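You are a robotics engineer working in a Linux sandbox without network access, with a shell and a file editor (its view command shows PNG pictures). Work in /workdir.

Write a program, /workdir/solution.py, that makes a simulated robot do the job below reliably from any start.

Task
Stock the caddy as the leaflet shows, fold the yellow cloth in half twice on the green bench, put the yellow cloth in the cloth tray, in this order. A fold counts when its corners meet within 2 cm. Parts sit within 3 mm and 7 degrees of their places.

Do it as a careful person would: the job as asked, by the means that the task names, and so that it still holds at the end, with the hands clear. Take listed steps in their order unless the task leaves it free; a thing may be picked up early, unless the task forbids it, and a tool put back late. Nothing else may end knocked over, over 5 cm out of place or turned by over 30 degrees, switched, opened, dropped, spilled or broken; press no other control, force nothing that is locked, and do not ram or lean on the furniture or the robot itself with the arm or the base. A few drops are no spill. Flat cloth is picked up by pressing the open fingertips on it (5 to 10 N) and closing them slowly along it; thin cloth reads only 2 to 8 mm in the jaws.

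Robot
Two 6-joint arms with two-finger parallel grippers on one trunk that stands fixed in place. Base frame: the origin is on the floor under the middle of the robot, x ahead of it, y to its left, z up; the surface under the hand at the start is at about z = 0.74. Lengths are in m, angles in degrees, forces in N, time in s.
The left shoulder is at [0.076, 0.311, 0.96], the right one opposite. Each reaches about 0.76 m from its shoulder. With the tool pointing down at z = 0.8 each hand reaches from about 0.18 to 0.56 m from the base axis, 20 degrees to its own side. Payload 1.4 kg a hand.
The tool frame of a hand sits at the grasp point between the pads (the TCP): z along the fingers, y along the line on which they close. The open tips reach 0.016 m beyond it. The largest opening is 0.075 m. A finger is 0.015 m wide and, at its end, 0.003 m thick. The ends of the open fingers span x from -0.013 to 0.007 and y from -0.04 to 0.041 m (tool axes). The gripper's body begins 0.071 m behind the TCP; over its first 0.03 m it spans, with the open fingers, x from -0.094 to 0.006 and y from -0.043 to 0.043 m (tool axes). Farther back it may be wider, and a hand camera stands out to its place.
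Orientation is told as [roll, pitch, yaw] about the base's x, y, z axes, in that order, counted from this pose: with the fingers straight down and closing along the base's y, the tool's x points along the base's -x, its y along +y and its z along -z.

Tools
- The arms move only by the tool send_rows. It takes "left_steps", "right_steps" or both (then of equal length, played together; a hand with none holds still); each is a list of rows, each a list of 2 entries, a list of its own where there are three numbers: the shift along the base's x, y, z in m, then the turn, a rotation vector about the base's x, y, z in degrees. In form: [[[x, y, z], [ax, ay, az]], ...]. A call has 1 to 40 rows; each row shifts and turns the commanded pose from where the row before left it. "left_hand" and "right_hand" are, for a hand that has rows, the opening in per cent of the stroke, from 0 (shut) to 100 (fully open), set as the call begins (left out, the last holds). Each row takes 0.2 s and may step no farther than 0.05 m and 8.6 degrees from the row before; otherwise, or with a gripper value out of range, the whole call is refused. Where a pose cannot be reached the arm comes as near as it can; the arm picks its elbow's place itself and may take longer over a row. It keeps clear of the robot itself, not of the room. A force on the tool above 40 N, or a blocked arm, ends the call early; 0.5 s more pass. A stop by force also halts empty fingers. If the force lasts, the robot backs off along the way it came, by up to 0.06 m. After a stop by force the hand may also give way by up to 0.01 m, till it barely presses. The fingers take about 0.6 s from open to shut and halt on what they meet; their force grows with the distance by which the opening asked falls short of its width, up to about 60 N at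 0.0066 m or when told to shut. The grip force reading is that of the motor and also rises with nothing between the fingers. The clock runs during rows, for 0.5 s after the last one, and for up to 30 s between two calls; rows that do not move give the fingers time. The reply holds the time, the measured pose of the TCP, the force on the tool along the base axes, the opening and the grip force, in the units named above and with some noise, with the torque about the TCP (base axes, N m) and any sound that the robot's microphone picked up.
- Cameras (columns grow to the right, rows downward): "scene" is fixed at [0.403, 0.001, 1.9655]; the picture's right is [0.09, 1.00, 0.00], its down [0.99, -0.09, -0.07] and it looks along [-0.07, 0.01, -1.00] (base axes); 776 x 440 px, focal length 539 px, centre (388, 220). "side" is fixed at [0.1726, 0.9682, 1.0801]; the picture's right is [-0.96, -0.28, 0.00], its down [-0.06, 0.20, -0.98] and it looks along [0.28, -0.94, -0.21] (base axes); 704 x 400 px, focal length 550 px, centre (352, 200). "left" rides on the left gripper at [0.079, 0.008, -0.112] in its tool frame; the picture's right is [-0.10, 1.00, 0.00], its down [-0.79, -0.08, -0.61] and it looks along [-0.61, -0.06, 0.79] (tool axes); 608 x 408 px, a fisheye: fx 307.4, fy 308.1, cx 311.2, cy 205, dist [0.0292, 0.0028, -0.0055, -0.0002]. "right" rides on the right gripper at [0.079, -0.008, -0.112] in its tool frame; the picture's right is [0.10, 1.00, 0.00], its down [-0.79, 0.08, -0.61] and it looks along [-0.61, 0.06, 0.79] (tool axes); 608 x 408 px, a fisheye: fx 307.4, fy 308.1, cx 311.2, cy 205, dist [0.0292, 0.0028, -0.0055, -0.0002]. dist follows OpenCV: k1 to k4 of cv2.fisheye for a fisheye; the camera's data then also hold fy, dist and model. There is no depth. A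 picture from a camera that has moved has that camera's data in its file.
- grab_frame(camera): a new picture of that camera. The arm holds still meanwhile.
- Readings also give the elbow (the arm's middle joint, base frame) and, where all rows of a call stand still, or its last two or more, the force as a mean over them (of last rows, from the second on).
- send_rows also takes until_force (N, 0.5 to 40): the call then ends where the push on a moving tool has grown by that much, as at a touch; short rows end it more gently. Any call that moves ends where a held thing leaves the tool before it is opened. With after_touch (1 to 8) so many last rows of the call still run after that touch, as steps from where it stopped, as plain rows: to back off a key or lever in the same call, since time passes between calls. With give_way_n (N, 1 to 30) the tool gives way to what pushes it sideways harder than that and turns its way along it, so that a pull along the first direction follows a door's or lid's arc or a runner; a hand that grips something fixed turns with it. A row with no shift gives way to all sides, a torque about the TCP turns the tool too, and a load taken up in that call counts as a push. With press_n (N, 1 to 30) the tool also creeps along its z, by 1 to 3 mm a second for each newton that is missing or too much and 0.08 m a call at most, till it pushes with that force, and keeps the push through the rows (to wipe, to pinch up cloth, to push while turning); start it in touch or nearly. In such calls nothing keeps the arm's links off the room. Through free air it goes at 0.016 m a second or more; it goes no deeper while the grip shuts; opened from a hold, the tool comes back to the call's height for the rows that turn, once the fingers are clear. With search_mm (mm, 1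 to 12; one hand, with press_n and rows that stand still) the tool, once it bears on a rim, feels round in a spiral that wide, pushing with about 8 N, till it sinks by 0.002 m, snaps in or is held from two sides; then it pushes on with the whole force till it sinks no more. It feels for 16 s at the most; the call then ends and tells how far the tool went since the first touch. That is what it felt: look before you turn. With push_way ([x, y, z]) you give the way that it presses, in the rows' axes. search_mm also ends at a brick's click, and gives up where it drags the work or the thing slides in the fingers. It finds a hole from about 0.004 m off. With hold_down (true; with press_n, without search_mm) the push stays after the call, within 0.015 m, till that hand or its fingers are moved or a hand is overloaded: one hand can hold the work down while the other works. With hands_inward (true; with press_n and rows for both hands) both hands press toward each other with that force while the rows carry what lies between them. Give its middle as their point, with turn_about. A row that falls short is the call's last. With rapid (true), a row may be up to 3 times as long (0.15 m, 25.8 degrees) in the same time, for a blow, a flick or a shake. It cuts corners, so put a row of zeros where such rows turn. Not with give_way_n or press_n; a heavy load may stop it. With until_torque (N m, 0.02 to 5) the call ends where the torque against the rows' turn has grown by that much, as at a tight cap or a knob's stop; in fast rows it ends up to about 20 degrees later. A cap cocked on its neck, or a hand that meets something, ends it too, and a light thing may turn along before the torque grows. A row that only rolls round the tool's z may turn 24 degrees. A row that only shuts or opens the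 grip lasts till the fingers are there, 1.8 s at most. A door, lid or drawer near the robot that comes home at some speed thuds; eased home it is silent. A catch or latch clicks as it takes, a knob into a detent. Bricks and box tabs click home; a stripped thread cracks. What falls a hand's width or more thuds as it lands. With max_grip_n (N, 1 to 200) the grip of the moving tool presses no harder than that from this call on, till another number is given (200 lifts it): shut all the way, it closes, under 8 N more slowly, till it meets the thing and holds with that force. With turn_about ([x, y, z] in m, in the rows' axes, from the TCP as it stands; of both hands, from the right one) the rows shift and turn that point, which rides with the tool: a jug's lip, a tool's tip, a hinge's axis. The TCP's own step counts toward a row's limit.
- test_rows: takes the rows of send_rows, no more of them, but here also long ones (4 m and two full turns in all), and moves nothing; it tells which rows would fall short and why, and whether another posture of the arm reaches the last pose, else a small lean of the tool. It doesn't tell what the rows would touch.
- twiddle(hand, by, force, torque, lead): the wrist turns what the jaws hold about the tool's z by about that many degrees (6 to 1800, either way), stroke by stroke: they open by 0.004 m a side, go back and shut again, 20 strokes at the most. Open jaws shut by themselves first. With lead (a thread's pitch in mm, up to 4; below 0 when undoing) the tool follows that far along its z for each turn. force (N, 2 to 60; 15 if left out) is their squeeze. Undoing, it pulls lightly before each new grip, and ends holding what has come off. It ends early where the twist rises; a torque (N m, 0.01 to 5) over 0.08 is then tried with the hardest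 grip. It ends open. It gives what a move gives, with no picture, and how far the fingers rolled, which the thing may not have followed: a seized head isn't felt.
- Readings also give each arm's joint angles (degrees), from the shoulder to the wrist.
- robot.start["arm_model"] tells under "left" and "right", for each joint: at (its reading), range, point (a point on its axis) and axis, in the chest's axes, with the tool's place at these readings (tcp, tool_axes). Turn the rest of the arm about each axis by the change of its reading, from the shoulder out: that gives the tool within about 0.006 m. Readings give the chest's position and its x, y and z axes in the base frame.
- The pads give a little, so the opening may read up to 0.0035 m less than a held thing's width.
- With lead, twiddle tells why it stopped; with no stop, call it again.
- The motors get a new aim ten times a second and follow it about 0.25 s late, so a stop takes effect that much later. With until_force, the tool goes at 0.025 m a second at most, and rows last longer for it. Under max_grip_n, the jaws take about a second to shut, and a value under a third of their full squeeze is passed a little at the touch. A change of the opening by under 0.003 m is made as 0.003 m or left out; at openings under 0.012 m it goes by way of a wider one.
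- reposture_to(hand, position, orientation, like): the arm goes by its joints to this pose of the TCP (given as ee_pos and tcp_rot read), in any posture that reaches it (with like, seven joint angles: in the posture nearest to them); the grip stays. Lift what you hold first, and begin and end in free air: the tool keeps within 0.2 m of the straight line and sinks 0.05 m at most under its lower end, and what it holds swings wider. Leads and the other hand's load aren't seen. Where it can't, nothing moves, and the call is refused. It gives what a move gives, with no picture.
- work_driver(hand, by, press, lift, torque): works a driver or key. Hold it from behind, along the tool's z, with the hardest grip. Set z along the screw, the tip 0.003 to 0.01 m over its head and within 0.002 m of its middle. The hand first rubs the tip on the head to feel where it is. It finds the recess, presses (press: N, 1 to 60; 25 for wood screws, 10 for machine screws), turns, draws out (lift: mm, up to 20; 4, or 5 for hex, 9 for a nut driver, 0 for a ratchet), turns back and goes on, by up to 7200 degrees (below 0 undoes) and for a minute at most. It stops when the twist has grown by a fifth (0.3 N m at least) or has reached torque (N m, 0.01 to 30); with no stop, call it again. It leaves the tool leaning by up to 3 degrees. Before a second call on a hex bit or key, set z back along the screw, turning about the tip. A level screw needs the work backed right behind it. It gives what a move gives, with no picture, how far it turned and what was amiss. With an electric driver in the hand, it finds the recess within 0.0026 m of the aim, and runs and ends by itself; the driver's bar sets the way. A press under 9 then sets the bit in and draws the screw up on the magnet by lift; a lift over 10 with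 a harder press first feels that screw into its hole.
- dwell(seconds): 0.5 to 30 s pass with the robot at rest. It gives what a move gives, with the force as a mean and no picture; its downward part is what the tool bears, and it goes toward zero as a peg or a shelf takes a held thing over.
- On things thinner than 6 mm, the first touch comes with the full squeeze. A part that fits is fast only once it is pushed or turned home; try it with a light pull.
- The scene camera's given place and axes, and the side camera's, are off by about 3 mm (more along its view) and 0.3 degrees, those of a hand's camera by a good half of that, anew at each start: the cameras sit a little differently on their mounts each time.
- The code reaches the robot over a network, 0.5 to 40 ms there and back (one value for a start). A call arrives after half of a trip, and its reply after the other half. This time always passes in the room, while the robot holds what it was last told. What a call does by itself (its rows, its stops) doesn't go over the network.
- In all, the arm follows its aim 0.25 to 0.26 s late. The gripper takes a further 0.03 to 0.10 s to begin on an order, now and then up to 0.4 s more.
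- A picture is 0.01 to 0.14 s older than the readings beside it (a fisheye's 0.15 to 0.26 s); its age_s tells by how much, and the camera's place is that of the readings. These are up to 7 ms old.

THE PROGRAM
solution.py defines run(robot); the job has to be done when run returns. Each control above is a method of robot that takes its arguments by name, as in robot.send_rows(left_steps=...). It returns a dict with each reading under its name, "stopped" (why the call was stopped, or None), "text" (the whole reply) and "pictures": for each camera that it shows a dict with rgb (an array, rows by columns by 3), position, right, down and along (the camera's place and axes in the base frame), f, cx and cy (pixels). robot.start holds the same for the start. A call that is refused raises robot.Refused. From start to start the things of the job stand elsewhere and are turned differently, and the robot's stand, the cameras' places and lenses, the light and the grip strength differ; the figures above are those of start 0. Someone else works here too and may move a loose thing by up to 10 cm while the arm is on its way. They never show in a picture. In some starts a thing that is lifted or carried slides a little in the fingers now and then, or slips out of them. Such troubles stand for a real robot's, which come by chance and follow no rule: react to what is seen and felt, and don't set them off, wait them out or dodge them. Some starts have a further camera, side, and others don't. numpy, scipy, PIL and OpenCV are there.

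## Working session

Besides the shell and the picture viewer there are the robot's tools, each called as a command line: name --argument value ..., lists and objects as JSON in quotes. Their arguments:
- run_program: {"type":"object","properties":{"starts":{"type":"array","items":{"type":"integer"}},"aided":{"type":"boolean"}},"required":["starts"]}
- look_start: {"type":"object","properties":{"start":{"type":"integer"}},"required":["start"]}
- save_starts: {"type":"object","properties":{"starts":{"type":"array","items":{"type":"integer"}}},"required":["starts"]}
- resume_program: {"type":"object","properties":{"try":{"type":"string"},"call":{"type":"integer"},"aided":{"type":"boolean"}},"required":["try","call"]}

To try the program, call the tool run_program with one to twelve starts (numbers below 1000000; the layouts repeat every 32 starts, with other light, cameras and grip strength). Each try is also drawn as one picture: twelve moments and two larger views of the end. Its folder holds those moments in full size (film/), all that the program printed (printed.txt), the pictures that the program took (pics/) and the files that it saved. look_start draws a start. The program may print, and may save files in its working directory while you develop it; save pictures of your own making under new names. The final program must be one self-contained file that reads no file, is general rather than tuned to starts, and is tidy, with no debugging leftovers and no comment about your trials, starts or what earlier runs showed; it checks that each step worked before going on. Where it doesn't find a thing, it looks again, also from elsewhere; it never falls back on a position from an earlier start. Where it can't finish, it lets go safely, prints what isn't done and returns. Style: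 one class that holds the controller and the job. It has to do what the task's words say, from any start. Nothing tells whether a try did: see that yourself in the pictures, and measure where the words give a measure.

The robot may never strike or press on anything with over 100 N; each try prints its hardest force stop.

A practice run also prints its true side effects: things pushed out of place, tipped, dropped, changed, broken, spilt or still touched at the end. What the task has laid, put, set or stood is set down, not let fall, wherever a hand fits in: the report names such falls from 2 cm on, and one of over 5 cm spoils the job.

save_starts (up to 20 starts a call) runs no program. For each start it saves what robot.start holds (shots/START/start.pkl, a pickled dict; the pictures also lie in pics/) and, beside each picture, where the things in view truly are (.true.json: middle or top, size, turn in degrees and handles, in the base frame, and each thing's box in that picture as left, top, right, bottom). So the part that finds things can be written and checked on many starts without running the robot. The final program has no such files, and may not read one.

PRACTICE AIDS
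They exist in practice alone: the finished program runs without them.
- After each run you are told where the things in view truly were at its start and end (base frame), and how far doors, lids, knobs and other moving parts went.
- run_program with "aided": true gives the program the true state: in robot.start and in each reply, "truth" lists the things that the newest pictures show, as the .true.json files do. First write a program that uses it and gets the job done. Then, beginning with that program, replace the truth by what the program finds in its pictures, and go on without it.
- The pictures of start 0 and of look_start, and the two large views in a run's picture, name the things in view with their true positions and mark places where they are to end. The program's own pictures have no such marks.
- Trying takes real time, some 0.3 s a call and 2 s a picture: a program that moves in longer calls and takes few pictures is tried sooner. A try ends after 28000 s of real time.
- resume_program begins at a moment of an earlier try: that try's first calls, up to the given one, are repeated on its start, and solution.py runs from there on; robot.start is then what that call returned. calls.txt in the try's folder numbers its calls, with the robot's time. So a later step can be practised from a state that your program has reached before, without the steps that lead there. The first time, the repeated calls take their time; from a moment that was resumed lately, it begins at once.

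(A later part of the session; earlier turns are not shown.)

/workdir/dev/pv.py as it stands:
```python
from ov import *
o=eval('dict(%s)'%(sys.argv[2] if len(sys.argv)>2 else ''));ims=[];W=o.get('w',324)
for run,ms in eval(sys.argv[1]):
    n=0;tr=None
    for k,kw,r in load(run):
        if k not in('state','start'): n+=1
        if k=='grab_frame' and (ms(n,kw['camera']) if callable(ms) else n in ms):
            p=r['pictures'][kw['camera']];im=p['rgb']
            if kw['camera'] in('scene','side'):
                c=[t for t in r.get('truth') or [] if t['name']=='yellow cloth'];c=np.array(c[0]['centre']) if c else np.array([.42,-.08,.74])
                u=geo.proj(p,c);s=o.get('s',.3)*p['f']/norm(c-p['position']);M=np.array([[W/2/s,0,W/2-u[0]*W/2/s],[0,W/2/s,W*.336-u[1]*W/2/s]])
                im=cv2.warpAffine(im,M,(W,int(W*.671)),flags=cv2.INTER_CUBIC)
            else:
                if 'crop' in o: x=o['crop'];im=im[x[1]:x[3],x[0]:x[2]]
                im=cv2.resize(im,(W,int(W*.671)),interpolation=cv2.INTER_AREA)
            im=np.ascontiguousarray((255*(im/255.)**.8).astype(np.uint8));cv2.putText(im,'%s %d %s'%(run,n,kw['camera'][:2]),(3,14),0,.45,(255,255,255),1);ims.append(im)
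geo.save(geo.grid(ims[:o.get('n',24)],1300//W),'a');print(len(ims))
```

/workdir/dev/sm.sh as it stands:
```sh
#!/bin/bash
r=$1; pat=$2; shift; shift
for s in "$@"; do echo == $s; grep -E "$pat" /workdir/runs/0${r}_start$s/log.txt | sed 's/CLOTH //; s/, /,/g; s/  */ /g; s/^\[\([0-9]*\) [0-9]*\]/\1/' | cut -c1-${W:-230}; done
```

run_program --starts '[3,35,67,99,10,42,74,106,7,39,29,61]' --aided true

```text
start 3: the program ran to its end; ended at 257 s after 147 calls; force stops 0; side effects: none; picture: runs/033_start3/film.png
truly, at the start (base frame, m): caddy middle [0.551, 0.327, 0.757], turned 92.0 degrees; blue tissue pack middle [0.369, 0.578, 0.775], turned -3.0 degrees; red air blower middle [0.496, 0.544, 0.797], turned -48.0 degrees; dropper bottle middle [0.377, 0.332, 0.787], turned 12.0 degrees; purple inspection torch middle [0.445, 0.308, 0.775], turned 104.0 degrees; swab tube middle [0.417, 0.39, 0.779], turned 87.0 degrees; finger cot jar middle [0.325, 0.434, 0.77], turned 38.0 degrees; yellow cloth middle [0.471, 0.031, 0.742], its own corners [[0.326, 0.181, 0.741], [0.321, -0.115, 0.741], [0.617, -0.104, 0.741], [0.622, 0.163, 0.741]], 95% lying open; green bench top [0.68, 0.05, 0.74], turned 90.0 degrees; cloth tray top [0.537, -0.242, 0.744], turned 102.0 degrees; cloth tray middle [0.537, -0.242, 0.751], turned -78.0 degrees
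truly, at the end (base frame, m): caddy middle [0.551, 0.327, 0.757], turned 92.0 degrees; blue tissue pack middle [0.369, 0.578, 0.775], turned -3.0 degrees; red air blower middle [0.496, 0.544, 0.797], turned -48.0 degrees; dropper bottle middle [0.377, 0.332, 0.787], turned 12.0 degrees; purple inspection torch middle [0.445, 0.308, 0.775], turned 104.0 degrees; swab tube middle [0.417, 0.39, 0.779], turned 87.0 degrees; finger cot jar middle [0.325, 0.434, 0.77], turned 38.0 degrees; yellow cloth middle [0.416, -0.011, 0.744], its own corners [[0.488, 0.062, 0.742], [0.492, 0.056, 0.746], [0.488, 0.057, 0.746], [0.474, 0.064, 0.741]], 26% lying open; green bench top [0.68, 0.05, 0.74], turned 90.0 degrees; cloth tray top [0.537, -0.242, 0.744], turned 102.0 degrees
F1 [3, -2, -1] [-2, 0, -2]
F1 [3, -2, -1] [-1, -1, -2]
  S FOLD2 [[-2, 3, -2], [4, 6, 2], [3, 2, 2], [-4, -11, -3]] 20 top 0.764
  S TRAY [[-2, 3, -2], [4, 6, 2], [3, 2, 2], [-4, -11, -3]] 20 top 0.764

start 35: the program ran to its end; ended at 239 s after 134 calls; force stops 0; side effects: none; picture: runs/033_start35/film.png
truly, at the start (base frame, m): caddy middle [0.551, 0.327, 0.757], turned 92.0 degrees; blue tissue pack middle [0.369, 0.579, 0.775], turned -3.0 degrees; red air blower middle [0.496, 0.544, 0.797], turned -48.0 degrees; dropper bottle middle [0.377, 0.333, 0.787], turned 12.0 degrees; purple inspection torch middle [0.444, 0.308, 0.775], turned 104.0 degrees; swab tube middle [0.417, 0.39, 0.779], turned 87.0 degrees; finger cot jar middle [0.325, 0.434, 0.77], turned 38.0 degrees; yellow cloth middle [0.471, 0.031, 0.742], its own corners [[0.326, 0.182, 0.741], [0.321, -0.114, 0.741], [0.617, -0.104, 0.741], [0.622, 0.163, 0.741]], 95% lying open; green bench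 top [0.68, 0.05, 0.74], turned 90.0 degrees; cloth tray top [0.537, -0.241, 0.744], turned 102.0 degrees; cloth tray middle [0.537, -0.241, 0.751], turned -78.0 degrees
truly, at the end (base frame, m): caddy middle [0.551, 0.327, 0.757], turned 92.0 degrees; blue tissue pack middle [0.369, 0.579, 0.775], turned -3.0 degrees; red air blower middle [0.496, 0.544, 0.797], turned -48.0 degrees; dropper bottle middle [0.377, 0.333, 0.787], turned 12.0 degrees; purple inspection torch middle [0.444, 0.308, 0.775], turned 104.0 degrees; swab tube middle [0.417, 0.39, 0.779], turned 87.0 degrees; finger cot jar middle [0.325, 0.434, 0.77], turned 38.0 degrees; yellow cloth middle [0.519, -0.24, 0.758], its own corners [[0.489, -0.155, 0.745], [0.475, -0.175, 0.745], [0.622, -0.265, 0.745], [0.595, -0.238, 0.745]], 24% lying open; green bench top [0.68, 0.05, 0.74], turned 90.0 degrees; cloth tray top [0.537, -0.241, 0.744], turned 102.0 degrees
F1 [1, -19, -2] [-34, -18, -1]
F1 [-1, -18, -2] [-32, -18, 0]
  S FOLD2 [[-6, -12, -2], [-6, 14, 2], [21, 21, 2], [-8, -23, -2]] 53 top 0.774
  S TRAY [[-58, -51, 0], [-40, -67, 0], [64, 71, 0], [34, 47, 0]] 173 top 0.794

start 67: the program ran to its end; ended at 226 s after 122 calls; force stops 0; side effects: none; picture: runs/033_start67/film.png
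truly, at the start (base frame, m): caddy middle [0.551, 0.327, 0.757], turned 92.0 degrees; blue tissue pack middle [0.369, 0.578, 0.775], turned -3.0 degrees; red air blower middle [0.496, 0.544, 0.797], turned -48.0 degrees; dropper bottle middle [0.377, 0.332, 0.787], turned 12.0 degrees; purple inspection torch middle [0.445, 0.308, 0.775], turned 104.0 degrees; swab tube middle [0.417, 0.39, 0.779], turned 87.0 degrees; finger cot jar middle [0.325, 0.434, 0.77], turned 38.0 degrees; yellow cloth middle [0.471, 0.031, 0.742], its own corners [[0.326, 0.181, 0.741], [0.321, -0.115, 0.741], [0.617, -0.104, 0.741], [0.622, 0.163, 0.741]], 95% lying open; green bench top [0.68, 0.05, 0.74], turned 90.0 degrees; cloth tray top [0.537, -0.242, 0.744], turned 102.0 degrees; cloth tray middle [0.537, -0.242, 0.751], turned -78.0 degrees
truly, at the end (base frame, m): caddy middle [0.551, 0.327, 0.757], turned 92.0 degrees; blue tissue pack middle [0.369, 0.578, 0.775], turned -3.0 degrees; red air blower middle [0.496, 0.544, 0.797], turned -48.0 degrees; dropper bottle middle [0.377, 0.332, 0.787], turned 12.0 degrees; purple inspection torch middle [0.445, 0.308, 0.775], turned 104.0 degrees; swab tube middle [0.417, 0.39, 0.779], turned 87.0 degrees; finger cot jar middle [0.325, 0.434, 0.77], turned 38.0 degrees; yellow cloth middle [0.431, 0.016, 0.747], its own corners [[0.513, 0.04, 0.742], [0.526, 0.078, 0.742], [0.521, 0.08, 0.743], [0.506, 0.038, 0.741]], 29% lying open; green bench top [0.68, 0.05, 0.74], turned 90.0 degrees; cloth tray top [0.537, -0.242, 0.744], turned 102.0 degrees; cloth tray middle [0.537, -0.242, 0.751], turned -78.0 degrees
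F1 [3, -8, -2] [-9, -7, -1]
F1 [2, -7, -2] [-8, -8, -1]
  S FOLD2 [[19, 3, 0], [-21, 3, 0], [-21, -2, 1], [23, -3, -1]] 45 top 0.776
EXC RuntimeError('a pose is out of reach')

start 99: the program ran to its end; ended at 247 s after 133 calls; force stops 1, the hardest at 46 N; side effects: none; picture: runs/033_start99/film.png
truly, at the start (base frame, m): caddy middle [0.551, 0.327, 0.757], turned 92.0 degrees; blue tissue pack middle [0.369, 0.578, 0.775], turned -3.0 degrees; red air blower middle [0.496, 0.544, 0.797], turned -48.0 degrees; dropper bottle middle [0.377, 0.332, 0.787], turned 12.0 degrees; purple inspection torch middle [0.445, 0.308, 0.775], turned 104.0 degrees; swab tube middle [0.417, 0.39, 0.779], turned 87.0 degrees; finger cot jar middle [0.325, 0.434, 0.77], turned 38.0 degrees; yellow cloth middle [0.471, 0.031, 0.742], its own corners [[0.326, 0.181, 0.741], [0.321, -0.115, 0.741], [0.617, -0.104, 0.741], [0.622, 0.163, 0.741]], 95% lying open; green bench top [0.68, 0.05, 0.74], turned 90.0 degrees; cloth tray top [0.537, -0.242, 0.744], turned 102.0 degrees; cloth tray middle [0.537, -0.242, 0.751], turned -78.0 degrees
truly, at the end (base frame, m): caddy middle [0.551, 0.327, 0.757], turned 92.0 degrees; blue tissue pack middle [0.369, 0.578, 0.775], turned -3.0 degrees; red air blower middle [0.496, 0.544, 0.797], turned -48.0 degrees; dropper bottle middle [0.377, 0.332, 0.787], turned 12.0 degrees; purple inspection torch middle [0.445, 0.308, 0.775], turned 104.0 degrees; swab tube middle [0.417, 0.39, 0.779], turned 87.0 degrees; finger cot jar middle [0.325, 0.434, 0.77], turned 38.0 degrees; yellow cloth middle [0.417, -0.007, 0.744], its own corners [[0.503, 0.047, 0.742], [0.503, 0.048, 0.744], [0.501, 0.048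, 0.746], [0.488, 0.051, 0.741]], 26% lying open; green bench top [0.68, 0.05, 0.74], turned 90.0 degrees; cloth tray top [0.537, -0.242, 0.744], turned 102.0 degrees; cloth tray middle [0.537, -0.242, 0.751], turned -78.0 degrees
F1 [-2, 0, -2] [-1, 1, -2]
F1 [-2, 1, -2] [0, 0, -2]
  S FOLD2 [[1, 4, -1], [0, 4, 1], [0, 2, 3], [0, -11, -2]] 16 top 0.759
EXC RuntimeError('stopped in row 7 (right hand): the force on the tool passed its limit at 46 N (the readings are from after the stop); the commanded pose is now the measured one')

start 10: the program ran to its end; ended at 269 s after 133 calls; force stops 1, the hardest at 40 N; side effects: none; picture: runs/033_start10/film.png
truly, at the start (base frame, m): caddy middle [0.67, 0.238, 0.757], turned 75.0 degrees; blue tissue pack middle [0.498, 0.405, 0.775], turned -140.0 degrees; red air blower middle [0.507, 0.227, 0.797], turned 137.0 degrees; dropper bottle middle [0.409, 0.38, 0.787], turned 135.0 degrees; purple inspection torch middle [0.526, 0.155, 0.775], turned -29.0 degrees; swab tube middle [0.462, 0.164, 0.779], turned -123.0 degrees; finger cot jar middle [0.405, 0.234, 0.77], turned 8.0 degrees; yellow cloth middle [0.601, -0.083, 0.742], its own corners [[0.459, 0.07, 0.741], [0.449, -0.226, 0.741], [0.744, -0.221, 0.741], [0.754, 0.046, 0.741]], 94% lying open; green bench top [0.73, -0.05, 0.74], turned 90.0 degrees; cloth tray top [0.573, -0.418, 0.744], turned 97.0 degrees
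truly, at the end (base frame, m): caddy middle [0.67, 0.238, 0.757], turned 75.0 degrees; blue tissue pack middle [0.498, 0.405, 0.775], turned -140.0 degrees; red air blower middle [0.507, 0.227, 0.797], turned 137.0 degrees; dropper bottle middle [0.409, 0.38, 0.787], turned 135.0 degrees; purple inspection torch middle [0.526, 0.155, 0.775], turned -29.0 degrees; swab tube middle [0.462, 0.164, 0.779], turned -123.0 degrees; finger cot jar middle [0.405, 0.234, 0.77], turned 8.0 degrees; yellow cloth middle [0.441, -0.064, 0.743], its own corners [[0.524, 0.002, 0.741], [0.524, -0.009, 0.745], [0.519, -0.008, 0.746], [0.507, 0.01, 0.741]], 28% lying open; green bench top [0.73, -0.05, 0.74], turned 90.0 degrees; cloth tray top [0.573, -0.418, 0.744], turned 97.0 degrees; cloth tray middle [0.573, -0.418, 0.751], turned -83.0 degrees
F1 [2, -6, -2] [-8, -5, -1]
F1 [2, -5, -2] [-9, -5, -1]
F1 [2, -5, -2] [-9, -4, -1]
  S FOLD2 [[-4, 5, -2], [7, 6, 2], [7, 1, 3], [-10, -13, -2]] 26 top 0.753
EXC RuntimeError('stopped in row 6 (right hand): the force on the tool passed its limit at 40 N (the readings are from after the stop); the commanded pose is now the measured one')

start 42: the program ran to its end; ended at 270 s after 148 calls; force stops 0; side effects: none; picture: runs/033_start42/film.png
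truly, at the start (base frame, m): caddy middle [0.67, 0.238, 0.757], turned 75.0 degrees; blue tissue pack middle [0.497, 0.405, 0.775], turned -139.0 degrees; red air blower middle [0.507, 0.227, 0.797], turned 137.0 degrees; dropper bottle middle [0.408, 0.38, 0.787], turned 135.0 degrees; purple inspection torch middle [0.526, 0.155, 0.775], turned -29.0 degrees; swab tube middle [0.462, 0.164, 0.779], turned -123.0 degrees; finger cot jar middle [0.405, 0.234, 0.77], turned 8.0 degrees; yellow cloth middle [0.601, -0.083, 0.742], its own corners [[0.459, 0.07, 0.741], [0.449, -0.225, 0.741], [0.744, -0.22, 0.741], [0.754, 0.046, 0.741]], 94% lying open; green bench top [0.73, -0.05, 0.74], turned 90.0 degrees; cloth tray top [0.573, -0.418, 0.744], turned 97.0 degrees
truly, at the end (base frame, m): caddy middle [0.67, 0.238, 0.757], turned 75.0 degrees; blue tissue pack middle [0.497, 0.405, 0.775], turned -139.0 degrees; red air blower middle [0.507, 0.227, 0.797], turned 137.0 degrees; dropper bottle middle [0.408, 0.38, 0.787], turned 135.0 degrees; purple inspection torch middle [0.526, 0.155, 0.775], turned -29.0 degrees; swab tube middle [0.462, 0.164, 0.779], turned -123.0 degrees; finger cot jar middle [0.405, 0.234, 0.77], turned 8.0 degrees; yellow cloth middle [0.414, -0.047, 0.745], its own corners [[0.498, 0.004, 0.743], [0.501, 0.008, 0.745], [0.497, 0.015, 0.746], [0.492, 0.002, 0.741]], 27% lying open; green bench top [0.73, -0.05, 0.74], turned 90.0 degrees; cloth tray top [0.573, -0.418, 0.744], turned 98.0 degrees; cloth tray middle [0.573, -0.418, 0.751], turned -82.0 degrees
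F1 [0, 1, -2] [-2, 1, -2]
F1 [0, 1, -1] [-1, 2, -2]
  S FOLD2 [[3, 2, -1], [-2, 4, 1], [-8, -2, 2], [6, -4, -3]] 15 top 0.768
  S TRAY [[3, 2, -1], [-2, 4, 1], [-8, -2, 2], [6, -4, -3]] 15 top 0.768

start 74: the program ran to its end; ended at 281 s after 151 calls; force stops 0; side effects: none; picture: runs/033_start74/film.png
truly, at the start (base frame, m): caddy middle [0.67, 0.238, 0.757], turned 75.0 degrees; blue tissue pack middle [0.498, 0.405, 0.775], turned -140.0 degrees; red air blower middle [0.507, 0.227, 0.797], turned 137.0 degrees; dropper bottle middle [0.409, 0.38, 0.787], turned 135.0 degrees; purple inspection torch middle [0.526, 0.155, 0.775], turned -29.0 degrees; swab tube middle [0.462, 0.164, 0.779], turned -123.0 degrees; finger cot jar middle [0.405, 0.234, 0.77], turned 8.0 degrees; yellow cloth middle [0.601, -0.083, 0.742], its own corners [[0.459, 0.07, 0.741], [0.449, -0.226, 0.741], [0.744, -0.221, 0.741], [0.754, 0.046, 0.741]], 94% lying open; green bench top [0.73, -0.05, 0.74], turned 90.0 degrees; cloth tray top [0.573, -0.418, 0.744], turned 97.0 degrees
truly, at the end (base frame, m): caddy middle [0.67, 0.238, 0.757], turned 75.0 degrees; blue tissue pack middle [0.498, 0.405, 0.775], turned -140.0 degrees; red air blower middle [0.507, 0.227, 0.797], turned 137.0 degrees; dropper bottle middle [0.409, 0.38, 0.787], turned 135.0 degrees; purple inspection torch middle [0.526, 0.155, 0.775], turned -29.0 degrees; swab tube middle [0.462, 0.164, 0.779], turned -123.0 degrees; finger cot jar middle [0.405, 0.234, 0.77], turned 8.0 degrees; yellow cloth middle [0.409, -0.054, 0.745], its own corners [[0.478, 0.014, 0.741], [0.495, 0.008, 0.741], [0.494, 0.008, 0.743], [0.464, 0.019, 0.741]], 28% lying open; green bench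 top [0.73, -0.05, 0.74], turned 90.0 degrees; cloth tray top [0.573, -0.418, 0.744], turned 98.0 degrees; cloth tray middle [0.573, -0.418, 0.751], turned -82.0 degrees
F1 [1, -1, -1] [-2, 1, -2]
F1 [0, -1, -2] [-1, 1, -2]
  S FOLD2 [[-1, -5, 0], [4, 12, 0], [4, 11, 2], [-6, -19, 0]] 33 top 0.767
  S TRAY [[-1, -5, 0], [4, 12, 0], [4, 11, 2], [-6, -19, 0]] 33 top 0.767

start 106: the program ran to its end; ended at 265 s after 143 calls; force stops 0; side effects: none; picture: runs/033_start106/film.png
truly, at the start (base frame, m): caddy middle [0.67, 0.238, 0.757], turned 75.0 degrees; blue tissue pack middle [0.498, 0.405, 0.775], turned -140.0 degrees; red air blower middle [0.507, 0.227, 0.797], turned 137.0 degrees; dropper bottle middle [0.409, 0.38, 0.787], turned 135.0 degrees; purple inspection torch middle [0.526, 0.155, 0.775], turned -29.0 degrees; swab tube middle [0.462, 0.164, 0.779], turned -123.0 degrees; finger cot jar middle [0.405, 0.234, 0.77], turned 8.0 degrees; yellow cloth middle [0.601, -0.083, 0.742], its own corners [[0.459, 0.07, 0.741], [0.449, -0.226, 0.741], [0.744, -0.221, 0.741], [0.754, 0.046, 0.741]], 94% lying open; green bench top [0.73, -0.05, 0.74], turned 90.0 degrees; cloth tray top [0.573, -0.418, 0.744], turned 97.0 degrees
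truly, at the end (base frame, m): caddy middle [0.67, 0.238, 0.757], turned 75.0 degrees; blue tissue pack middle [0.498, 0.405, 0.775], turned -140.0 degrees; red air blower middle [0.507, 0.227, 0.797], turned 137.0 degrees; dropper bottle middle [0.409, 0.38, 0.787], turned 135.0 degrees; purple inspection torch middle [0.526, 0.155, 0.775], turned -29.0 degrees; swab tube middle [0.462, 0.164, 0.779], turned -123.0 degrees; finger cot jar middle [0.405, 0.234, 0.77], turned 8.0 degrees; yellow cloth middle [0.414, -0.038, 0.745], its own corners [[0.496, 0.014, 0.743], [0.496, 0.024, 0.745], [0.493, 0.033, 0.745], [0.487, 0.014, 0.741]], 28% lying open; green bench top [0.73, -0.05, 0.74], turned 90.0 degrees; cloth tray top [0.573, -0.418, 0.744], turned 97.0 degrees; cloth tray middle [0.573, -0.418, 0.751], turned -83.0 degrees
F1 [-1, 1, -1] [0, 3, -2]
F1 [-1, 2, -1] [0, 3, -2]
  S FOLD2 [[7, 4, 0], [-3, 3, 2], [-12, -2, 2], [8, -5, -2]] 20 top 0.76
  S TRAY [[7, 4, 0], [-3, 3, 2], [-12, -2, 2], [8, -5, -2]] 20 top 0.76

start 7: the program ran to its end; ended at 203 s after 119 calls; force stops 1, the hardest at 40 N; side effects: none; picture: runs/033_start7/film.png
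truly, at the start (base frame, m): caddy middle [0.574, 0.314, 0.757], turned 98.0 degrees; blue tissue pack middle [0.458, 0.481, 0.775], turned 38.0 degrees; red air blower middle [0.371, 0.548, 0.797], turned 51.0 degrees; dropper bottle middle [0.38, 0.383, 0.787], turned 57.0 degrees; purple inspection torch middle [0.302, 0.396, 0.775], turned -173.0 degrees; swab tube middle [0.286, 0.45, 0.779], turned 27.0 degrees; finger cot jar middle [0.385, 0.454, 0.77], turned -137.0 degrees; yellow cloth middle [0.488, 0.025, 0.742], its own corners [[0.329, 0.161, 0.741], [0.353, -0.134, 0.741], [0.646, -0.095, 0.741], [0.625, 0.171, 0.741]], 95% lying open; green bench top [0.63, 0.05, 0.74], turned 90.0 degrees; cloth tray top [0.421, -0.315, 0.744], turned 101.0 degrees; cloth tray middle [0.421, -0.315, 0.751], turned -79.0 degrees
truly, at the end (base frame, m): caddy middle [0.574, 0.314, 0.757], turned 98.0 degrees; blue tissue pack middle [0.458, 0.481, 0.775], turned 38.0 degrees; red air blower middle [0.371, 0.548, 0.797], turned 51.0 degrees; dropper bottle middle [0.38, 0.383, 0.787], turned 57.0 degrees; purple inspection torch middle [0.302, 0.396, 0.775], turned -173.0 degrees; swab tube middle [0.286, 0.45, 0.779], turned 27.0 degrees; finger cot jar middle [0.385, 0.454, 0.77], turned -137.0 degrees; yellow cloth middle [0.417, -0.041, 0.744], its own corners [[0.507, 0.002, 0.743], [0.508, 0.006, 0.745], [0.504, 0.011, 0.746], [0.498, 0.009, 0.741]], 27% lying open; green bench top [0.63, 0.05, 0.74], turned 90.0 degrees; cloth tray top [0.421, -0.315, 0.744], turned 101.0 degrees; cloth tray middle [0.421, -0.315, 0.751], turned -79.0 degrees
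F1 [13, -6, 0] [2, -4, -2]
F1 [12, -4, 0] [1, -4, -2]
  S FOLD2 [[4, 4, -1], [0, 4, 1], [-4, -1, 2], [0, -7, -3]] 12 top 0.762
EXC RuntimeError('stopped in row 9 (right hand): the force on the tool passed its limit at 40 N (the readings are from after the stop); the commanded pose is now the measured one')

start 39: the program ran to its end; ended at 229 s after 128 calls; force stops 1, the hardest at 40 N; side effects: none; picture: runs/033_start39/film.png
truly, at the start (base frame, m): caddy middle [0.574, 0.314, 0.757], turned 98.0 degrees; blue tissue pack middle [0.458, 0.481, 0.775], turned 38.0 degrees; red air blower middle [0.371, 0.548, 0.797], turned 51.0 degrees; dropper bottle middle [0.38, 0.383, 0.787], turned 57.0 degrees; purple inspection torch middle [0.302, 0.396, 0.775], turned -173.0 degrees; swab tube middle [0.286, 0.45, 0.779], turned 27.0 degrees; finger cot jar middle [0.385, 0.454, 0.77], turned -137.0 degrees; yellow cloth middle [0.488, 0.025, 0.742], its own corners [[0.329, 0.161, 0.741], [0.353, -0.134, 0.741], [0.646, -0.095, 0.741], [0.625, 0.171, 0.741]], 95% lying open; green bench top [0.63, 0.05, 0.74], turned 90.0 degrees; cloth tray top [0.421, -0.315, 0.744], turned 101.0 degrees; cloth tray middle [0.421, -0.315, 0.751], turned -79.0 degrees
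truly, at the end (base frame, m): caddy middle [0.575, 0.384, 0.757], turned 97.0 degrees; blue tissue pack middle [0.458, 0.481, 0.775], turned 38.0 degrees; red air blower middle [0.371, 0.548, 0.797], turned 51.0 degrees; dropper bottle middle [0.38, 0.383, 0.787], turned 57.0 degrees; purple inspection torch middle [0.302, 0.396, 0.775], turned -173.0 degrees; swab tube middle [0.286, 0.45, 0.779], turned 27.0 degrees; finger cot jar middle [0.385, 0.454, 0.77], turned -137.0 degrees; yellow cloth middle [0.408, -0.037, 0.746], its own corners [[0.49, -0.017, 0.742], [0.504, 0.028, 0.741], [0.501, 0.033, 0.743], [0.481, -0.015, 0.741]], 30% lying open; green bench top [0.63, 0.05, 0.74], turned 90.0 degrees; cloth tray top [0.421, -0.315, 0.744], turned 101.0 degrees; cloth tray middle [0.421, -0.315, 0.751], turned -79.0 degrees
F1 [3, -3, -1] [-1, -2, -2]
F1 [3, -3, -1] [0, -3, -2]
  S FOLD2 [[24, 4, 0], [-23, 3, -1], [-27, -1, 1], [25, -6, -1]] 52 top 0.769
EXC RuntimeError('stopped in row 6 (right hand): the force on the tool passed its limit at 40 N (the readings are from after the stop); the commanded pose is now the measured one')

start 29: the program ran to its end; ended at 218 s after 121 calls; force stops 0; side effects: none; picture: runs/033_start29/film.png
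truly, at the start (base frame, m): caddy middle [0.534, 0.373, 0.757], turned -53.0 degrees; blue tissue pack middle [0.345, 0.459, 0.775], turned 62.0 degrees; red air blower middle [0.509, 0.14, 0.797], turned 52.0 degrees; dropper bottle middle [0.343, 0.284, 0.787], turned 119.0 degrees; purple inspection torch middle [0.33, 0.197, 0.775], turned -144.0 degrees; swab tube middle [0.423, 0.214, 0.779], turned 150.0 degrees; finger cot jar middle [0.249, 0.204, 0.77], turned 116.0 degrees; yellow cloth middle [0.425, -0.063, 0.742], its own corners [[0.256, 0.06, 0.741], [0.303, -0.232, 0.741], [0.592, -0.171, 0.741], [0.551, 0.093, 0.741]], 95% lying open; green bench top [0.63, -0.05, 0.74], turned 90.0 degrees; cloth tray top [0.536, -0.376, 0.744], turned 111.0 degrees; red grating case middle [0.4, 0.91, 0.749], turned -98.0 degrees
truly, at the end (base frame, m): caddy middle [0.534, 0.373, 0.757], turned -53.0 degrees; blue tissue pack middle [0.345, 0.459, 0.775], turned 62.0 degrees; red air blower middle [0.509, 0.14, 0.797], turned 53.0 degrees; dropper bottle middle [0.343, 0.284, 0.787], turned 119.0 degrees; purple inspection torch middle [0.33, 0.197, 0.775], turned -144.0 degrees; swab tube middle [0.423, 0.214, 0.779], turned 150.0 degrees; finger cot jar middle [0.249, 0.204, 0.77], turned 116.0 degrees; yellow cloth middle [0.526, -0.385, 0.756], its own corners [[0.531, -0.429, 0.745], [0.519, -0.456, 0.745], [0.631, -0.398, 0.745], [0.616, -0.383, 0.745]], 29% lying open; green bench top [0.63, -0.05, 0.74], turned 90.0 degrees; cloth tray top [0.536, -0.376, 0.744], turned 111.0 degrees; cloth tray middle [0.536, -0.376, 0.751], turned -69.0 degrees
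F1 [28, -4, 0] [30, -2, 0]
F1 [29, -3, 0] [29, -2, 0]
  S FOLD2 [[62, 3, 0], [50, 46, 0], [-58, -26, 2], [-54, -23, 0]] 130 top 0.78
  S TRAY [[45, 3, 0], [62, 27, 0], [-59, -6, 0], [-48, -24, 0]] 126 top 0.782

start 61: the program ran to its end; ended at 230 s after 129 calls; force stops 0; side effects: none; picture: runs/033_start61/film.png
truly, at the start (base frame, m): caddy middle [0.534, 0.373, 0.757], turned -53.0 degrees; blue tissue pack middle [0.345, 0.459, 0.775], turned 62.0 degrees; red air blower middle [0.509, 0.14, 0.797], turned 52.0 degrees; dropper bottle middle [0.343, 0.284, 0.787], turned 119.0 degrees; purple inspection torch middle [0.33, 0.197, 0.775], turned -144.0 degrees; swab tube middle [0.423, 0.214, 0.779], turned 150.0 degrees; finger cot jar middle [0.249, 0.204, 0.77], turned 116.0 degrees; yellow cloth middle [0.425, -0.063, 0.742], its own corners [[0.256, 0.06, 0.741], [0.303, -0.232, 0.741], [0.592, -0.171, 0.741], [0.551, 0.093, 0.741]], 95% lying open; green bench top [0.63, -0.05, 0.74], turned 90.0 degrees; cloth tray top [0.536, -0.376, 0.744], turned 111.0 degrees; cloth tray middle [0.536, -0.376, 0.751], turned -69.0 degrees
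truly, at the end (base frame, m): caddy middle [0.534, 0.373, 0.757], turned -53.0 degrees; blue tissue pack middle [0.345, 0.459, 0.775], turned 62.0 degrees; red air blower middle [0.509, 0.14, 0.797], turned 52.0 degrees; dropper bottle middle [0.343, 0.284, 0.787], turned 119.0 degrees; purple inspection torch middle [0.33, 0.197, 0.775], turned -144.0 degrees; swab tube middle [0.423, 0.214, 0.779], turned 150.0 degrees; finger cot jar middle [0.249, 0.204, 0.77], turned 116.0 degrees; yellow cloth middle [0.517, -0.35, 0.753], its own corners [[0.608, -0.388, 0.745], [0.611, -0.395, 0.747], [0.612, -0.392, 0.748], [0.592, -0.358, 0.745]], 25% lying open; green bench top [0.63, -0.05, 0.74], turned 90.0 degrees; cloth tray top [0.536, -0.376, 0.744], turned 111.0 degrees; cloth tray middle [0.536, -0.376, 0.751], turned -69.0 degrees
F1 [4, -3, -1] [-2, 0, -2]
F1 [4, -2, -1] [-1, 1, -2]
  S FOLD2 [[1, 4, -2], [0, 5, 1], [0, 4, 2], [-1, -13, -2]] 19 top 0.762
  S TRAY [[0, 5, -1], [0, 13, 1], [-2, 11, 2], [2, -29, -1]] 42 top 0.782
```

```bash
cd /workdir/dev; W=210 ./sm.sh 33 "CENTRE|PINCH|PLAN3|CLOTH (touch|pinched)|TEXT|Error" 3 35 67 29 10 | grep -v "^[0-9]* pinched" | cut -c1-210
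```

```text
== 3
36 CENTRE left [-147.2 147.8] off 0.3 roll -0.07
37 CENTRE right [-139.9 149.5] off 4.8 roll -0.60
41 CENTRE left [-149.2 142.9] off -3.1 roll -0.03
42 CENTRE right [-144.2 146.5] off 1.2 roll -1.15
46 CENTRE left [-145.9 146.3] off 0.2 roll 0.07
47 CENTRE right [-145.5 145.2] off -0.1 roll -1.42
49 touch [[285,163,741],[331,-126,741],[619,-82,741],[573,213,741]] l [434,175,743] roll 0.1 d [-149,-146,146,143] r [468,-98,743] roll -1.1 d [144,139,-152,-148] top 0.745
51 PINCH left soft 12.4 firm 2.1 [-1.7 -1.7 13.4] right soft 13.2 firm 2.1 [ 2.5 3.5 12. ]
86 CENTRE left [-151.8 150.8] off -0.5 roll 0.09
87 CENTRE right [-149.5 155.8] off 3.1 roll -0.58
91 CENTRE left [-155.1 147.6] off -3.8 roll 0.38
92 CENTRE right [-149.5 152.1] off 1.3 roll -0.65
96 CENTRE left [-145.4 156. ] off 5.3 roll -0.08
97 CENTRE right [-144.8 158.6] off 6.9 roll -1.36
102 touch [[325,104,741],[620,88,741],[622,87,743],[327,106,742]] l [476,81,744] roll -0.1 d [-152,144,146,-150] r [455,-38,743] roll -0.8 d [140,-155,-157,139] top 0.749
104 PINCH left soft 14.1 firm 5.5 [ 0. -1.2 16.7] right soft 14.5 firm 3.8 [-0.2 3.3 14.7]
119 PLAN3 2.0 (3,0,2,12,55,35,-78,np.float64(0.8))
 TEXT send_rows None ["right hand out of reach,approached as far as the arm can: row 1 (row 1: the arm would meet the robot's body; short by 0.005 m and 0.0 degrees)"]
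 TEXT send_rows None ["right hand out of reach,approached as far as the arm can: row 1 (row 1: the arm would meet the robot's body; short by 0.006 m and 0.0 degrees)"]
131 touch [[488,62,742],[492,56,746],[488,57,746],[474,64,741]] r [337,-24,774] roll -46.9 d [-60,-65,-63,-51] top 0.764
133 PINCH 0.0
== 35
36 CENTRE left [-153.8 151.3] off -1.2 roll -0.25
37 CENTRE right [-136.8 138.7] off 0.9 roll -0.19
39 touch [[287,158,741],[338,-133,741],[621,-88,741],[579,208,741]] l [435,178,739] roll -0.2 d [-149,-144,143,147] r [477,-94,745] roll 0.0 d [151,144,-143,-146] top 0.745
41 PINCH left soft 3.2 firm 2.0 [ 0.9 -2.6 8.7] right soft 10.7 firm 3.2 [-0.2 2.8 12.9]
76 CENTRE left [-158.6 163.4] off 2.4 roll -0.17
77 CENTRE right [-149.7 149.3] off -0.2 roll -0.62
81 CENTRE left [-160.3 164.5] off 2.1 roll -0.28
82 CENTRE right [-150.8 150.2] off -0.3 roll -0.82
86 CENTRE left [-159.2 158.7] off -0.3 roll -0.49
87 CENTRE right [-150.7 149.6] off -0.6 roll -0.99
89 touch [[341,124,741],[636,120,741],[653,87,741],[359,122,743]] l [490,110,740] roll -0.7 d [-150,145,164,-132] r [483,-14,744] roll -0.8 d [149,-146,-165,131] top 0.755
91 PINCH left soft 13.0 firm 2.0 [-1.1 -2.4 12.6] right soft 15.7 firm 7.0 [-1.2 0.3 15.7]
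106 PLAN3 2.0 (3,0,2,12,55,35,-78,np.float64(0.8))
 TEXT send_rows None ["right hand out of reach,approached as far as the arm can: row 1 (row 1: the arm would meet the robot's body; short by 0.005 m and 0.0 degrees)"]
 TEXT send_rows None ["right hand out of reach,approached as far as the arm can: row 2 (row 2: the arm would meet the robot's body; short by 0.005 m and 0.0 degrees)"]
118 touch [[466,85,741],[492,87,746],[502,61,746],[455,86,741]] r [346,5,771] roll -46.8 d [-44,-63,-69,-38] top 0.774
120 PINCH 1.7
== 67
36 CENTRE left [-147.1 148.4] off 0.7 roll -0.32
37 CENTRE right [-139.9 144.3] off 2.2 roll -0.29
41 CENTRE left [-148.2 145.9] off -1.1 roll -0.54
42 CENTRE right [-143.9 142.4] off -0.7 roll -0.38
44 touch [[286,165,741],[332,-125,741],[620,-80,741],[576,214,741]] l [435,174,742] roll -0.4 d [-149,-145,147,145] r [470,-99,741] roll -0.3 d [145,140,-151,-149] top 0.745
46 PINCH left soft 13.2 firm 3.6 [-0.9 -3.1 11.7] right soft 12.2 firm 4.1 [-2.8 0.7 11. ]
81 CENTRE left [-153.9 154.5] off 0.3 roll -0.08
82 CENTRE right [-147.1 156.1] off 4.5 roll -0.13
86 CENTRE left [-154.2 153.6] off -0.3 roll -0.13
87 CENTRE right [-155.1 148. ] off -3.5 roll -0.30
91 CENTRE left [-155.3 152. ] off -1.7 roll 0.01
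92 CENTRE right [-149.4 155.2] off 2.9 roll -0.41
97 touch [[334,146,741],[624,96,742],[630,86,743],[341,146,743]] l [478,100,744] roll 0.0 d [-151,143,151,-144] r [449,-14,741] roll -0.3 d [147,-147,-155,141] top 0.749
99 PINCH left soft 17.0 firm 3.1 [-1.5 -2.5 16.3] right soft 16.8 firm 3.1 [ 0.4 3.1 14.1]
115 PLAN3 2.2 (3,0,2,12,62,35,-72,np.float64(1.1))
 TEXT send_rows None ["right hand out of reach,approached as far as the arm can: row 2 (row 2: the arm would meet the robot's body; short by 0.017 m and 0.0 degrees)"]
 raise RuntimeError(reply["stopped"] or "a pose is out of reach")
RuntimeError: a pose is out of reach
== 29
29 CENTRE left [-152. 149.4] off -1.3 roll -0.04
30 CENTRE right [-145.4 152.5] off 3.6 roll -0.29
34 CENTRE left [-148.8 150.7] off 0.9 roll -0.30
35 CENTRE right [-149.1 146.4] off -1.4 roll -0.20
37 touch [[254,60,741],[299,-234,741],[588,-182,741],[546,102,741]] l [393,71,739] roll -0.5 d [-139,-142,151,155] r [433,-198,740] roll 0.5 d [140,138,-156,-155] top 0.752
39 PINCH left soft 7.6 firm 2.2 [ 0.9 -4. 9.5] right soft 10.8 firm 3.2 [-3.2 3.4 12.1]
74 CENTRE left [-161.1 159. ] off -1.0 roll 0.13
75 CENTRE right [156.9] off 78.4 roll -0.08
77 touch [[278,24,741],[564,-65,741],[575,-38,741],[291,51,741]] l [418,-8,740] roll -0.2 d [-143,156,158,-139] r [381,-114,740] roll 0.6 d [142,-158,-159,138] top 0.751
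79 PINCH left soft 12.0 firm 3.6 [-2.9 -0.1 14.8] right soft 15.4 firm 6.8 [ 1.5 0.9 16.5]
95 PLAN3 1.9 (3,0,2,12,55,35,-42,np.float64(0.8))
105 touch [[475,-123,741],[515,-142,741],[533,-13,743],[532,-18,741]] r [376,-41,759] roll -46.9 d [-57,-82,-62,-61] top 0.78
107 PINCH 2.0
== 10
36 CENTRE left [-153. 151.2] off -0.9 roll -0.29
37 CENTRE right [-151.5 156.5] off 2.5 roll -0.04
41 CENTRE left [-152.5 151.6] off -0.4 roll -0.42
42 CENTRE right [-153.3 154.5] off 0.6 roll -0.12
44 touch [[327,91,741],[321,-204,741],[614,-209,741],[622,89,741]] l [478,76,741] roll -0.4 d [-151,-155,138,144] r [470,-201,739] roll 0.6 d [147,149,-144,-148] top 0.745
46 PINCH left soft 10.9 firm 3.5 [ 1.1 -3.9 13.9] right soft 12.9 firm 3.8 [-0.1 2.1 11.1]
89 CENTRE left [-155.7 151.4] off -2.2 roll 0.30
90 CENTRE right [-167.5 162.6] off -2.4 roll -0.11
94 CENTRE left [-150.2 156.8] off 3.3 roll 0.30
95 CENTRE right [-160.6 166.8] off 3.1 roll -0.29
99 CENTRE left [-158.6 150.4] off -4.1 roll 0.26
100 CENTRE right [-168. 161.8] off -3.1 roll 0.15
105 touch [[329,-24,741],[626,-38,742],[631,-46,743],[334,-22,743]] l [479,-50,742] roll -0.3 d [-151,147,152,-146] r [479,-168,742] roll 0.1 d [158,-139,-145,153] top 0.751
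107 PINCH left soft 14.3 firm 8.4 [-3.5 -1.3 14.5] right soft 15.7 firm 6.3 [-1.1 2.5 15.1]
122 PLAN3 2.5 (3,0,2,24,55,35,-77,np.float64(0.9))
 TEXT send_rows None ["right hand out of reach,approached as far as the arm can: row 4 (row 4: the arm would meet the robot's body; short by 0.005 m and 1.0 degrees)"]
 TEXT send_rows stopped in row 6 (right hand): the force on the tool passed its limit at 40 N (the readings are from after the stop); the commanded pose is now the measured one ['stops so far: 1,the hardest at 
 TEXT reposture_to None ['stops so far: 1,the hardest at 40 N']
 raise RuntimeError(reply["stopped"] or "a pose is out of reach")
RuntimeError: stopped in row 6 (right hand): the force on the tool passed its limit at 40 N (the readings are from after the stop); the commanded pose is now the measured one
```

```bash
cd /workdir; ls dev; ls runs | sed 's/_start/ /' | awk '{a[$1]=a[$1]" "$2} END{for(k in a) print k,a[k]}' | sort; for r in 014 015 016 017 018 019 020 021 022 023 024 025 026; do d=$(ls -d runs/${r}_* | head -1); echo $d; grep -h VAR runs/${r}_*/log.txt 2>/dev/null| head -3 | cut -c1-200; done; ls runs/033_start3
```

```text
V0.pkl
V1.pkl
aim.py
akin.py
an7.pkl
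an7.py
an7b.py
armarm.py
armfit.py
armfit2.py
ba.py
col.py
cv.py
dbg.py
e1.py
e2.py
e3.py
e_cloth_21.txt
e_cloth_23.txt
e_cloth_28.txt
e_cloth_30.txt
e_cloth_flip.txt
e_cloth_mid.txt
e_cloth_old.txt
e_cloth_z.txt
expbase.py
geo.py
kin.py
lay.py
lay2.py
main.py
mk.py
mk21.py
models0.py
mont.py
ov.py
ovm.py
pv.py
queue.txt
r1.py
rect.py
show.py
sm.sh
snap23.py
snaps
sol23.py
t1.py
t1.sh
t1_flip.txt
t2.py
t3.sh
t4.py
t_cl.py
t_cplan.py
t_det.py
t_far.py
t_map.py
t_plan.py
tones.pkl
tones.py
tones2.py
tones3.py
v_.py
var.py
vis0.py
x1.py
x2.py
x3.py
x4.py
x5.py
yawchk.py
003  0
004  0
005  0
006  0
007  0
008  0
009  0
010  0
011  0
012  0 10 17 2
013  1 10 17 19 2 23 24 27 28 31 5 8
014  0 11 14 30 4 8
015  0 14 4 8
016  0 10 11 14 17 29 30 4 5 8
017  0 1 11 12 14 20 29 30 4 5 8 9
019  10 19 26 29 3 35 39 42 51 58 61 7
020  10 19 26 29 3 35 39 42 51 58 61 7
021  10 19 26 29 3 35 39 42 51 58 61 7
022  10 19 26 29 3 35 39 42 51 58 61 7
023  10 19 26 29 3 35 39 42 51 58 61 7
024  7
025  7
026  7
027  10 19 26 29 3 35 39 42 51 58 61 7
028  10 19 26 29 3 35 39 42 51 58 61 7
029  10 19 26 29 3 35 39 42 51 58 61 7
030  10 19 26 29 3 35 39 42 51 58 61 7
032  10 106 131 138 163 170 3 35 42 67 74 99
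033  10 106 29 3 35 39 42 61 67 7 74 99
runs/014_start0
runs/015_start0
runs/016_start0
runs/017_start0

runs/019_start10
runs/020_start10
runs/021_start10
runs/022_start10
runs/023_start10
runs/024_start7
runs/025_start7
runs/026_start7
calls.txt
film
film.png
log.pkl
log.txt
pics
printed.txt
solution.pyls: cannot access 'runs/018_*': No such file or directory
```

```bash
cd /workdir/dev; W=200 ./sm.sh 33 "CENTRE|PINCH|CLOTH (touch|pinched|lifted|laid|survey|FOLD2)" 39 74 | grep -v CENTRE | cut -c1-200
```

```text
== 39
16 survey [[329,161,741],[353,-134,741],[646,-95,741],[625,171,741]] top 0.765
45 touch [[324,159,741],[345,-137,741],[637,-112,741],[617,181,741]] l [480,154,743] roll -0.2 d [-155,-160,133,139] r [494,-111,743] roll 0.2 d [152,151,-142,-142] top 0.745
47 PINCH left soft 10.7 firm 3.1 [-0.4 -4. 15.2] right soft 12.2 firm 2.6 [-1. 2.9 10.3]
49 pinched [[342,161,741],[362,-136,741],[620,-117,741],[603,180,741]] l [480,155,744] roll -0.3 d [-137,-142,116,125] r [494,-113,743] roll 0.1 d [134,133,-126,-128] top 0.755
54 lifted [[497,134,758],[527,-162,760],[538,-163,767],[505,132,762]] top 0.907
57 laid [[463,134,741],[485,-163,741],[484,-165,743],[466,132,742]] top 0.759
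63 survey [[463,135,741],[484,-163,741],[483,-165,743],[466,132,742]] top 0.751
70 survey [[290,103,741],[582,38,741],[585,37,743],[293,105,742]] top 0.747
99 touch [[285,102,741],[577,45,741],[580,43,743],[288,104,742]] l [429,58,745] roll 1.1 d [-150,147,151,-147] r [396,-56,742] roll -0.9 d [145,-152,-155,143] top 0.748
101 PINCH left soft 13.8 firm 5.7 [ 0.2 -1.9 15.2] right soft 26.0 firm 7.0 [-3.1 0.3 17. ]
103 pinched [[296,102,741],[554,61,742],[556,59,743],[300,103,742]] l [425,59,744] roll 0.1 d [-135,126,128,-131] r [393,-57,741] roll 0.0 d [131,-130,-132,127] top 0.756
108 lifted [[517,-21,758],[540,8,756],[552,13,766],[509,-21,758]] top 0.91
111 laid [[489,-16,742],[503,29,741],[500,34,743],[481,-15,741]] top 0.767
117 FOLD2 [[490,-17,742],[504,28,741],[501,33,743],[481,-15,741]] top 0.769
== 74
16 survey [[459,70,741],[449,-226,741],[744,-221,741],[754,46,741]] top 0.765
23 survey [[334,87,741],[319,-205,741],[612,-221,741],[630,75,741]] top 0.746
52 touch [[326,88,741],[313,-205,736],[603,-221,741],[621,77,741]] l [479,71,744] roll 0.2 d [-153,-150,141,142] r [460,-200,741] roll -0.0 d [153,147,-144,-142] top 0.745
54 PINCH left soft 12.9 firm 3.3 [-0.3 -2.8 13.2] right soft 13.3 firm 2.2 [ 0.2 2. 12.3]
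56 pinched [[341,90,741],[324,-208,741],[583,-220,741],[603,78,741]] l [477,73,744] roll -0.2 d [-137,-138,122,125] r [460,-203,741] roll 0.1 d [138,135,-124,-124] top 0.755
61 lifted [[536,120,758],[516,-176,758],[529,-177,767],[547,120,766]] top 0.906
64 laid [[497,120,741],[477,-178,741],[475,-177,743],[498,119,742]] top 0.757
69 survey [[497,120,741],[477,-178,741],[475,-177,743],[498,119,742]] top 0.744
77 survey [[329,-20,741],[628,-40,741],[627,-41,743],[330,-20,743]] top 0.749
106 touch [[328,-15,741],[625,-44,741],[624,-45,743],[329,-14,742]] l [474,-42,744] roll -0.1 d [-147,151,150,-146] r [472,-160,743] roll 0.2 d [152,-146,-145,151] top 0.748
108 PINCH left soft 13.3 firm 4.8 [-1.8 -1.4 14.2] right soft 14.8 firm 7.4 [-1.3 1.5 16.5]
110 pinched [[351,-12,741],[602,-38,741],[601,-40,743],[351,-12,743]] l [473,-39,743] roll -0.3 d [-124,128,128,-124] r [471,-160,743] roll 0.2 d [130,-123,-122,130] top 0.759
115 lifted [[538,18,778],[537,6,761],[538,9,766],[534,17,782]] top 0.909
118 laid [[477,14,741],[494,8,741],[493,9,743],[463,19,741]] top 0.768
123 FOLD2 [[478,14,741],[495,8,741],[494,8,743],[464,19,741]] top 0.767
135 touch [[478,14,741],[495,8,741],[494,8,743],[464,19,741]] r [345,-61,770] roll -46.9 d [-49,-59,-60,-40] top 0.767
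137 PINCH 0.4
138 pinched [[478,14,741],[495,8,741],[494,8,743],[464,19,741]] r [345,-61,770] roll -46.9 d [-49,-59,-60,-40] top 0.767
141 lifted [[478,14,741],[495,8,741],[494,8,743],[464,19,741]] top 0.767
146 laid [[478,14,741],[495,8,741],[494,8,743],[464,19,741]] top 0.767
```

```bash
cd /workdir/dev; python pv.py "[('33:39',[98,102,103,106,107,108,111,116]),('33:74',[104,109,110,113,114,115,118,134]),('33:3',[101,105,106,110,111,114,130,131])]" "w=324,s=.2"
```

```text
16
```

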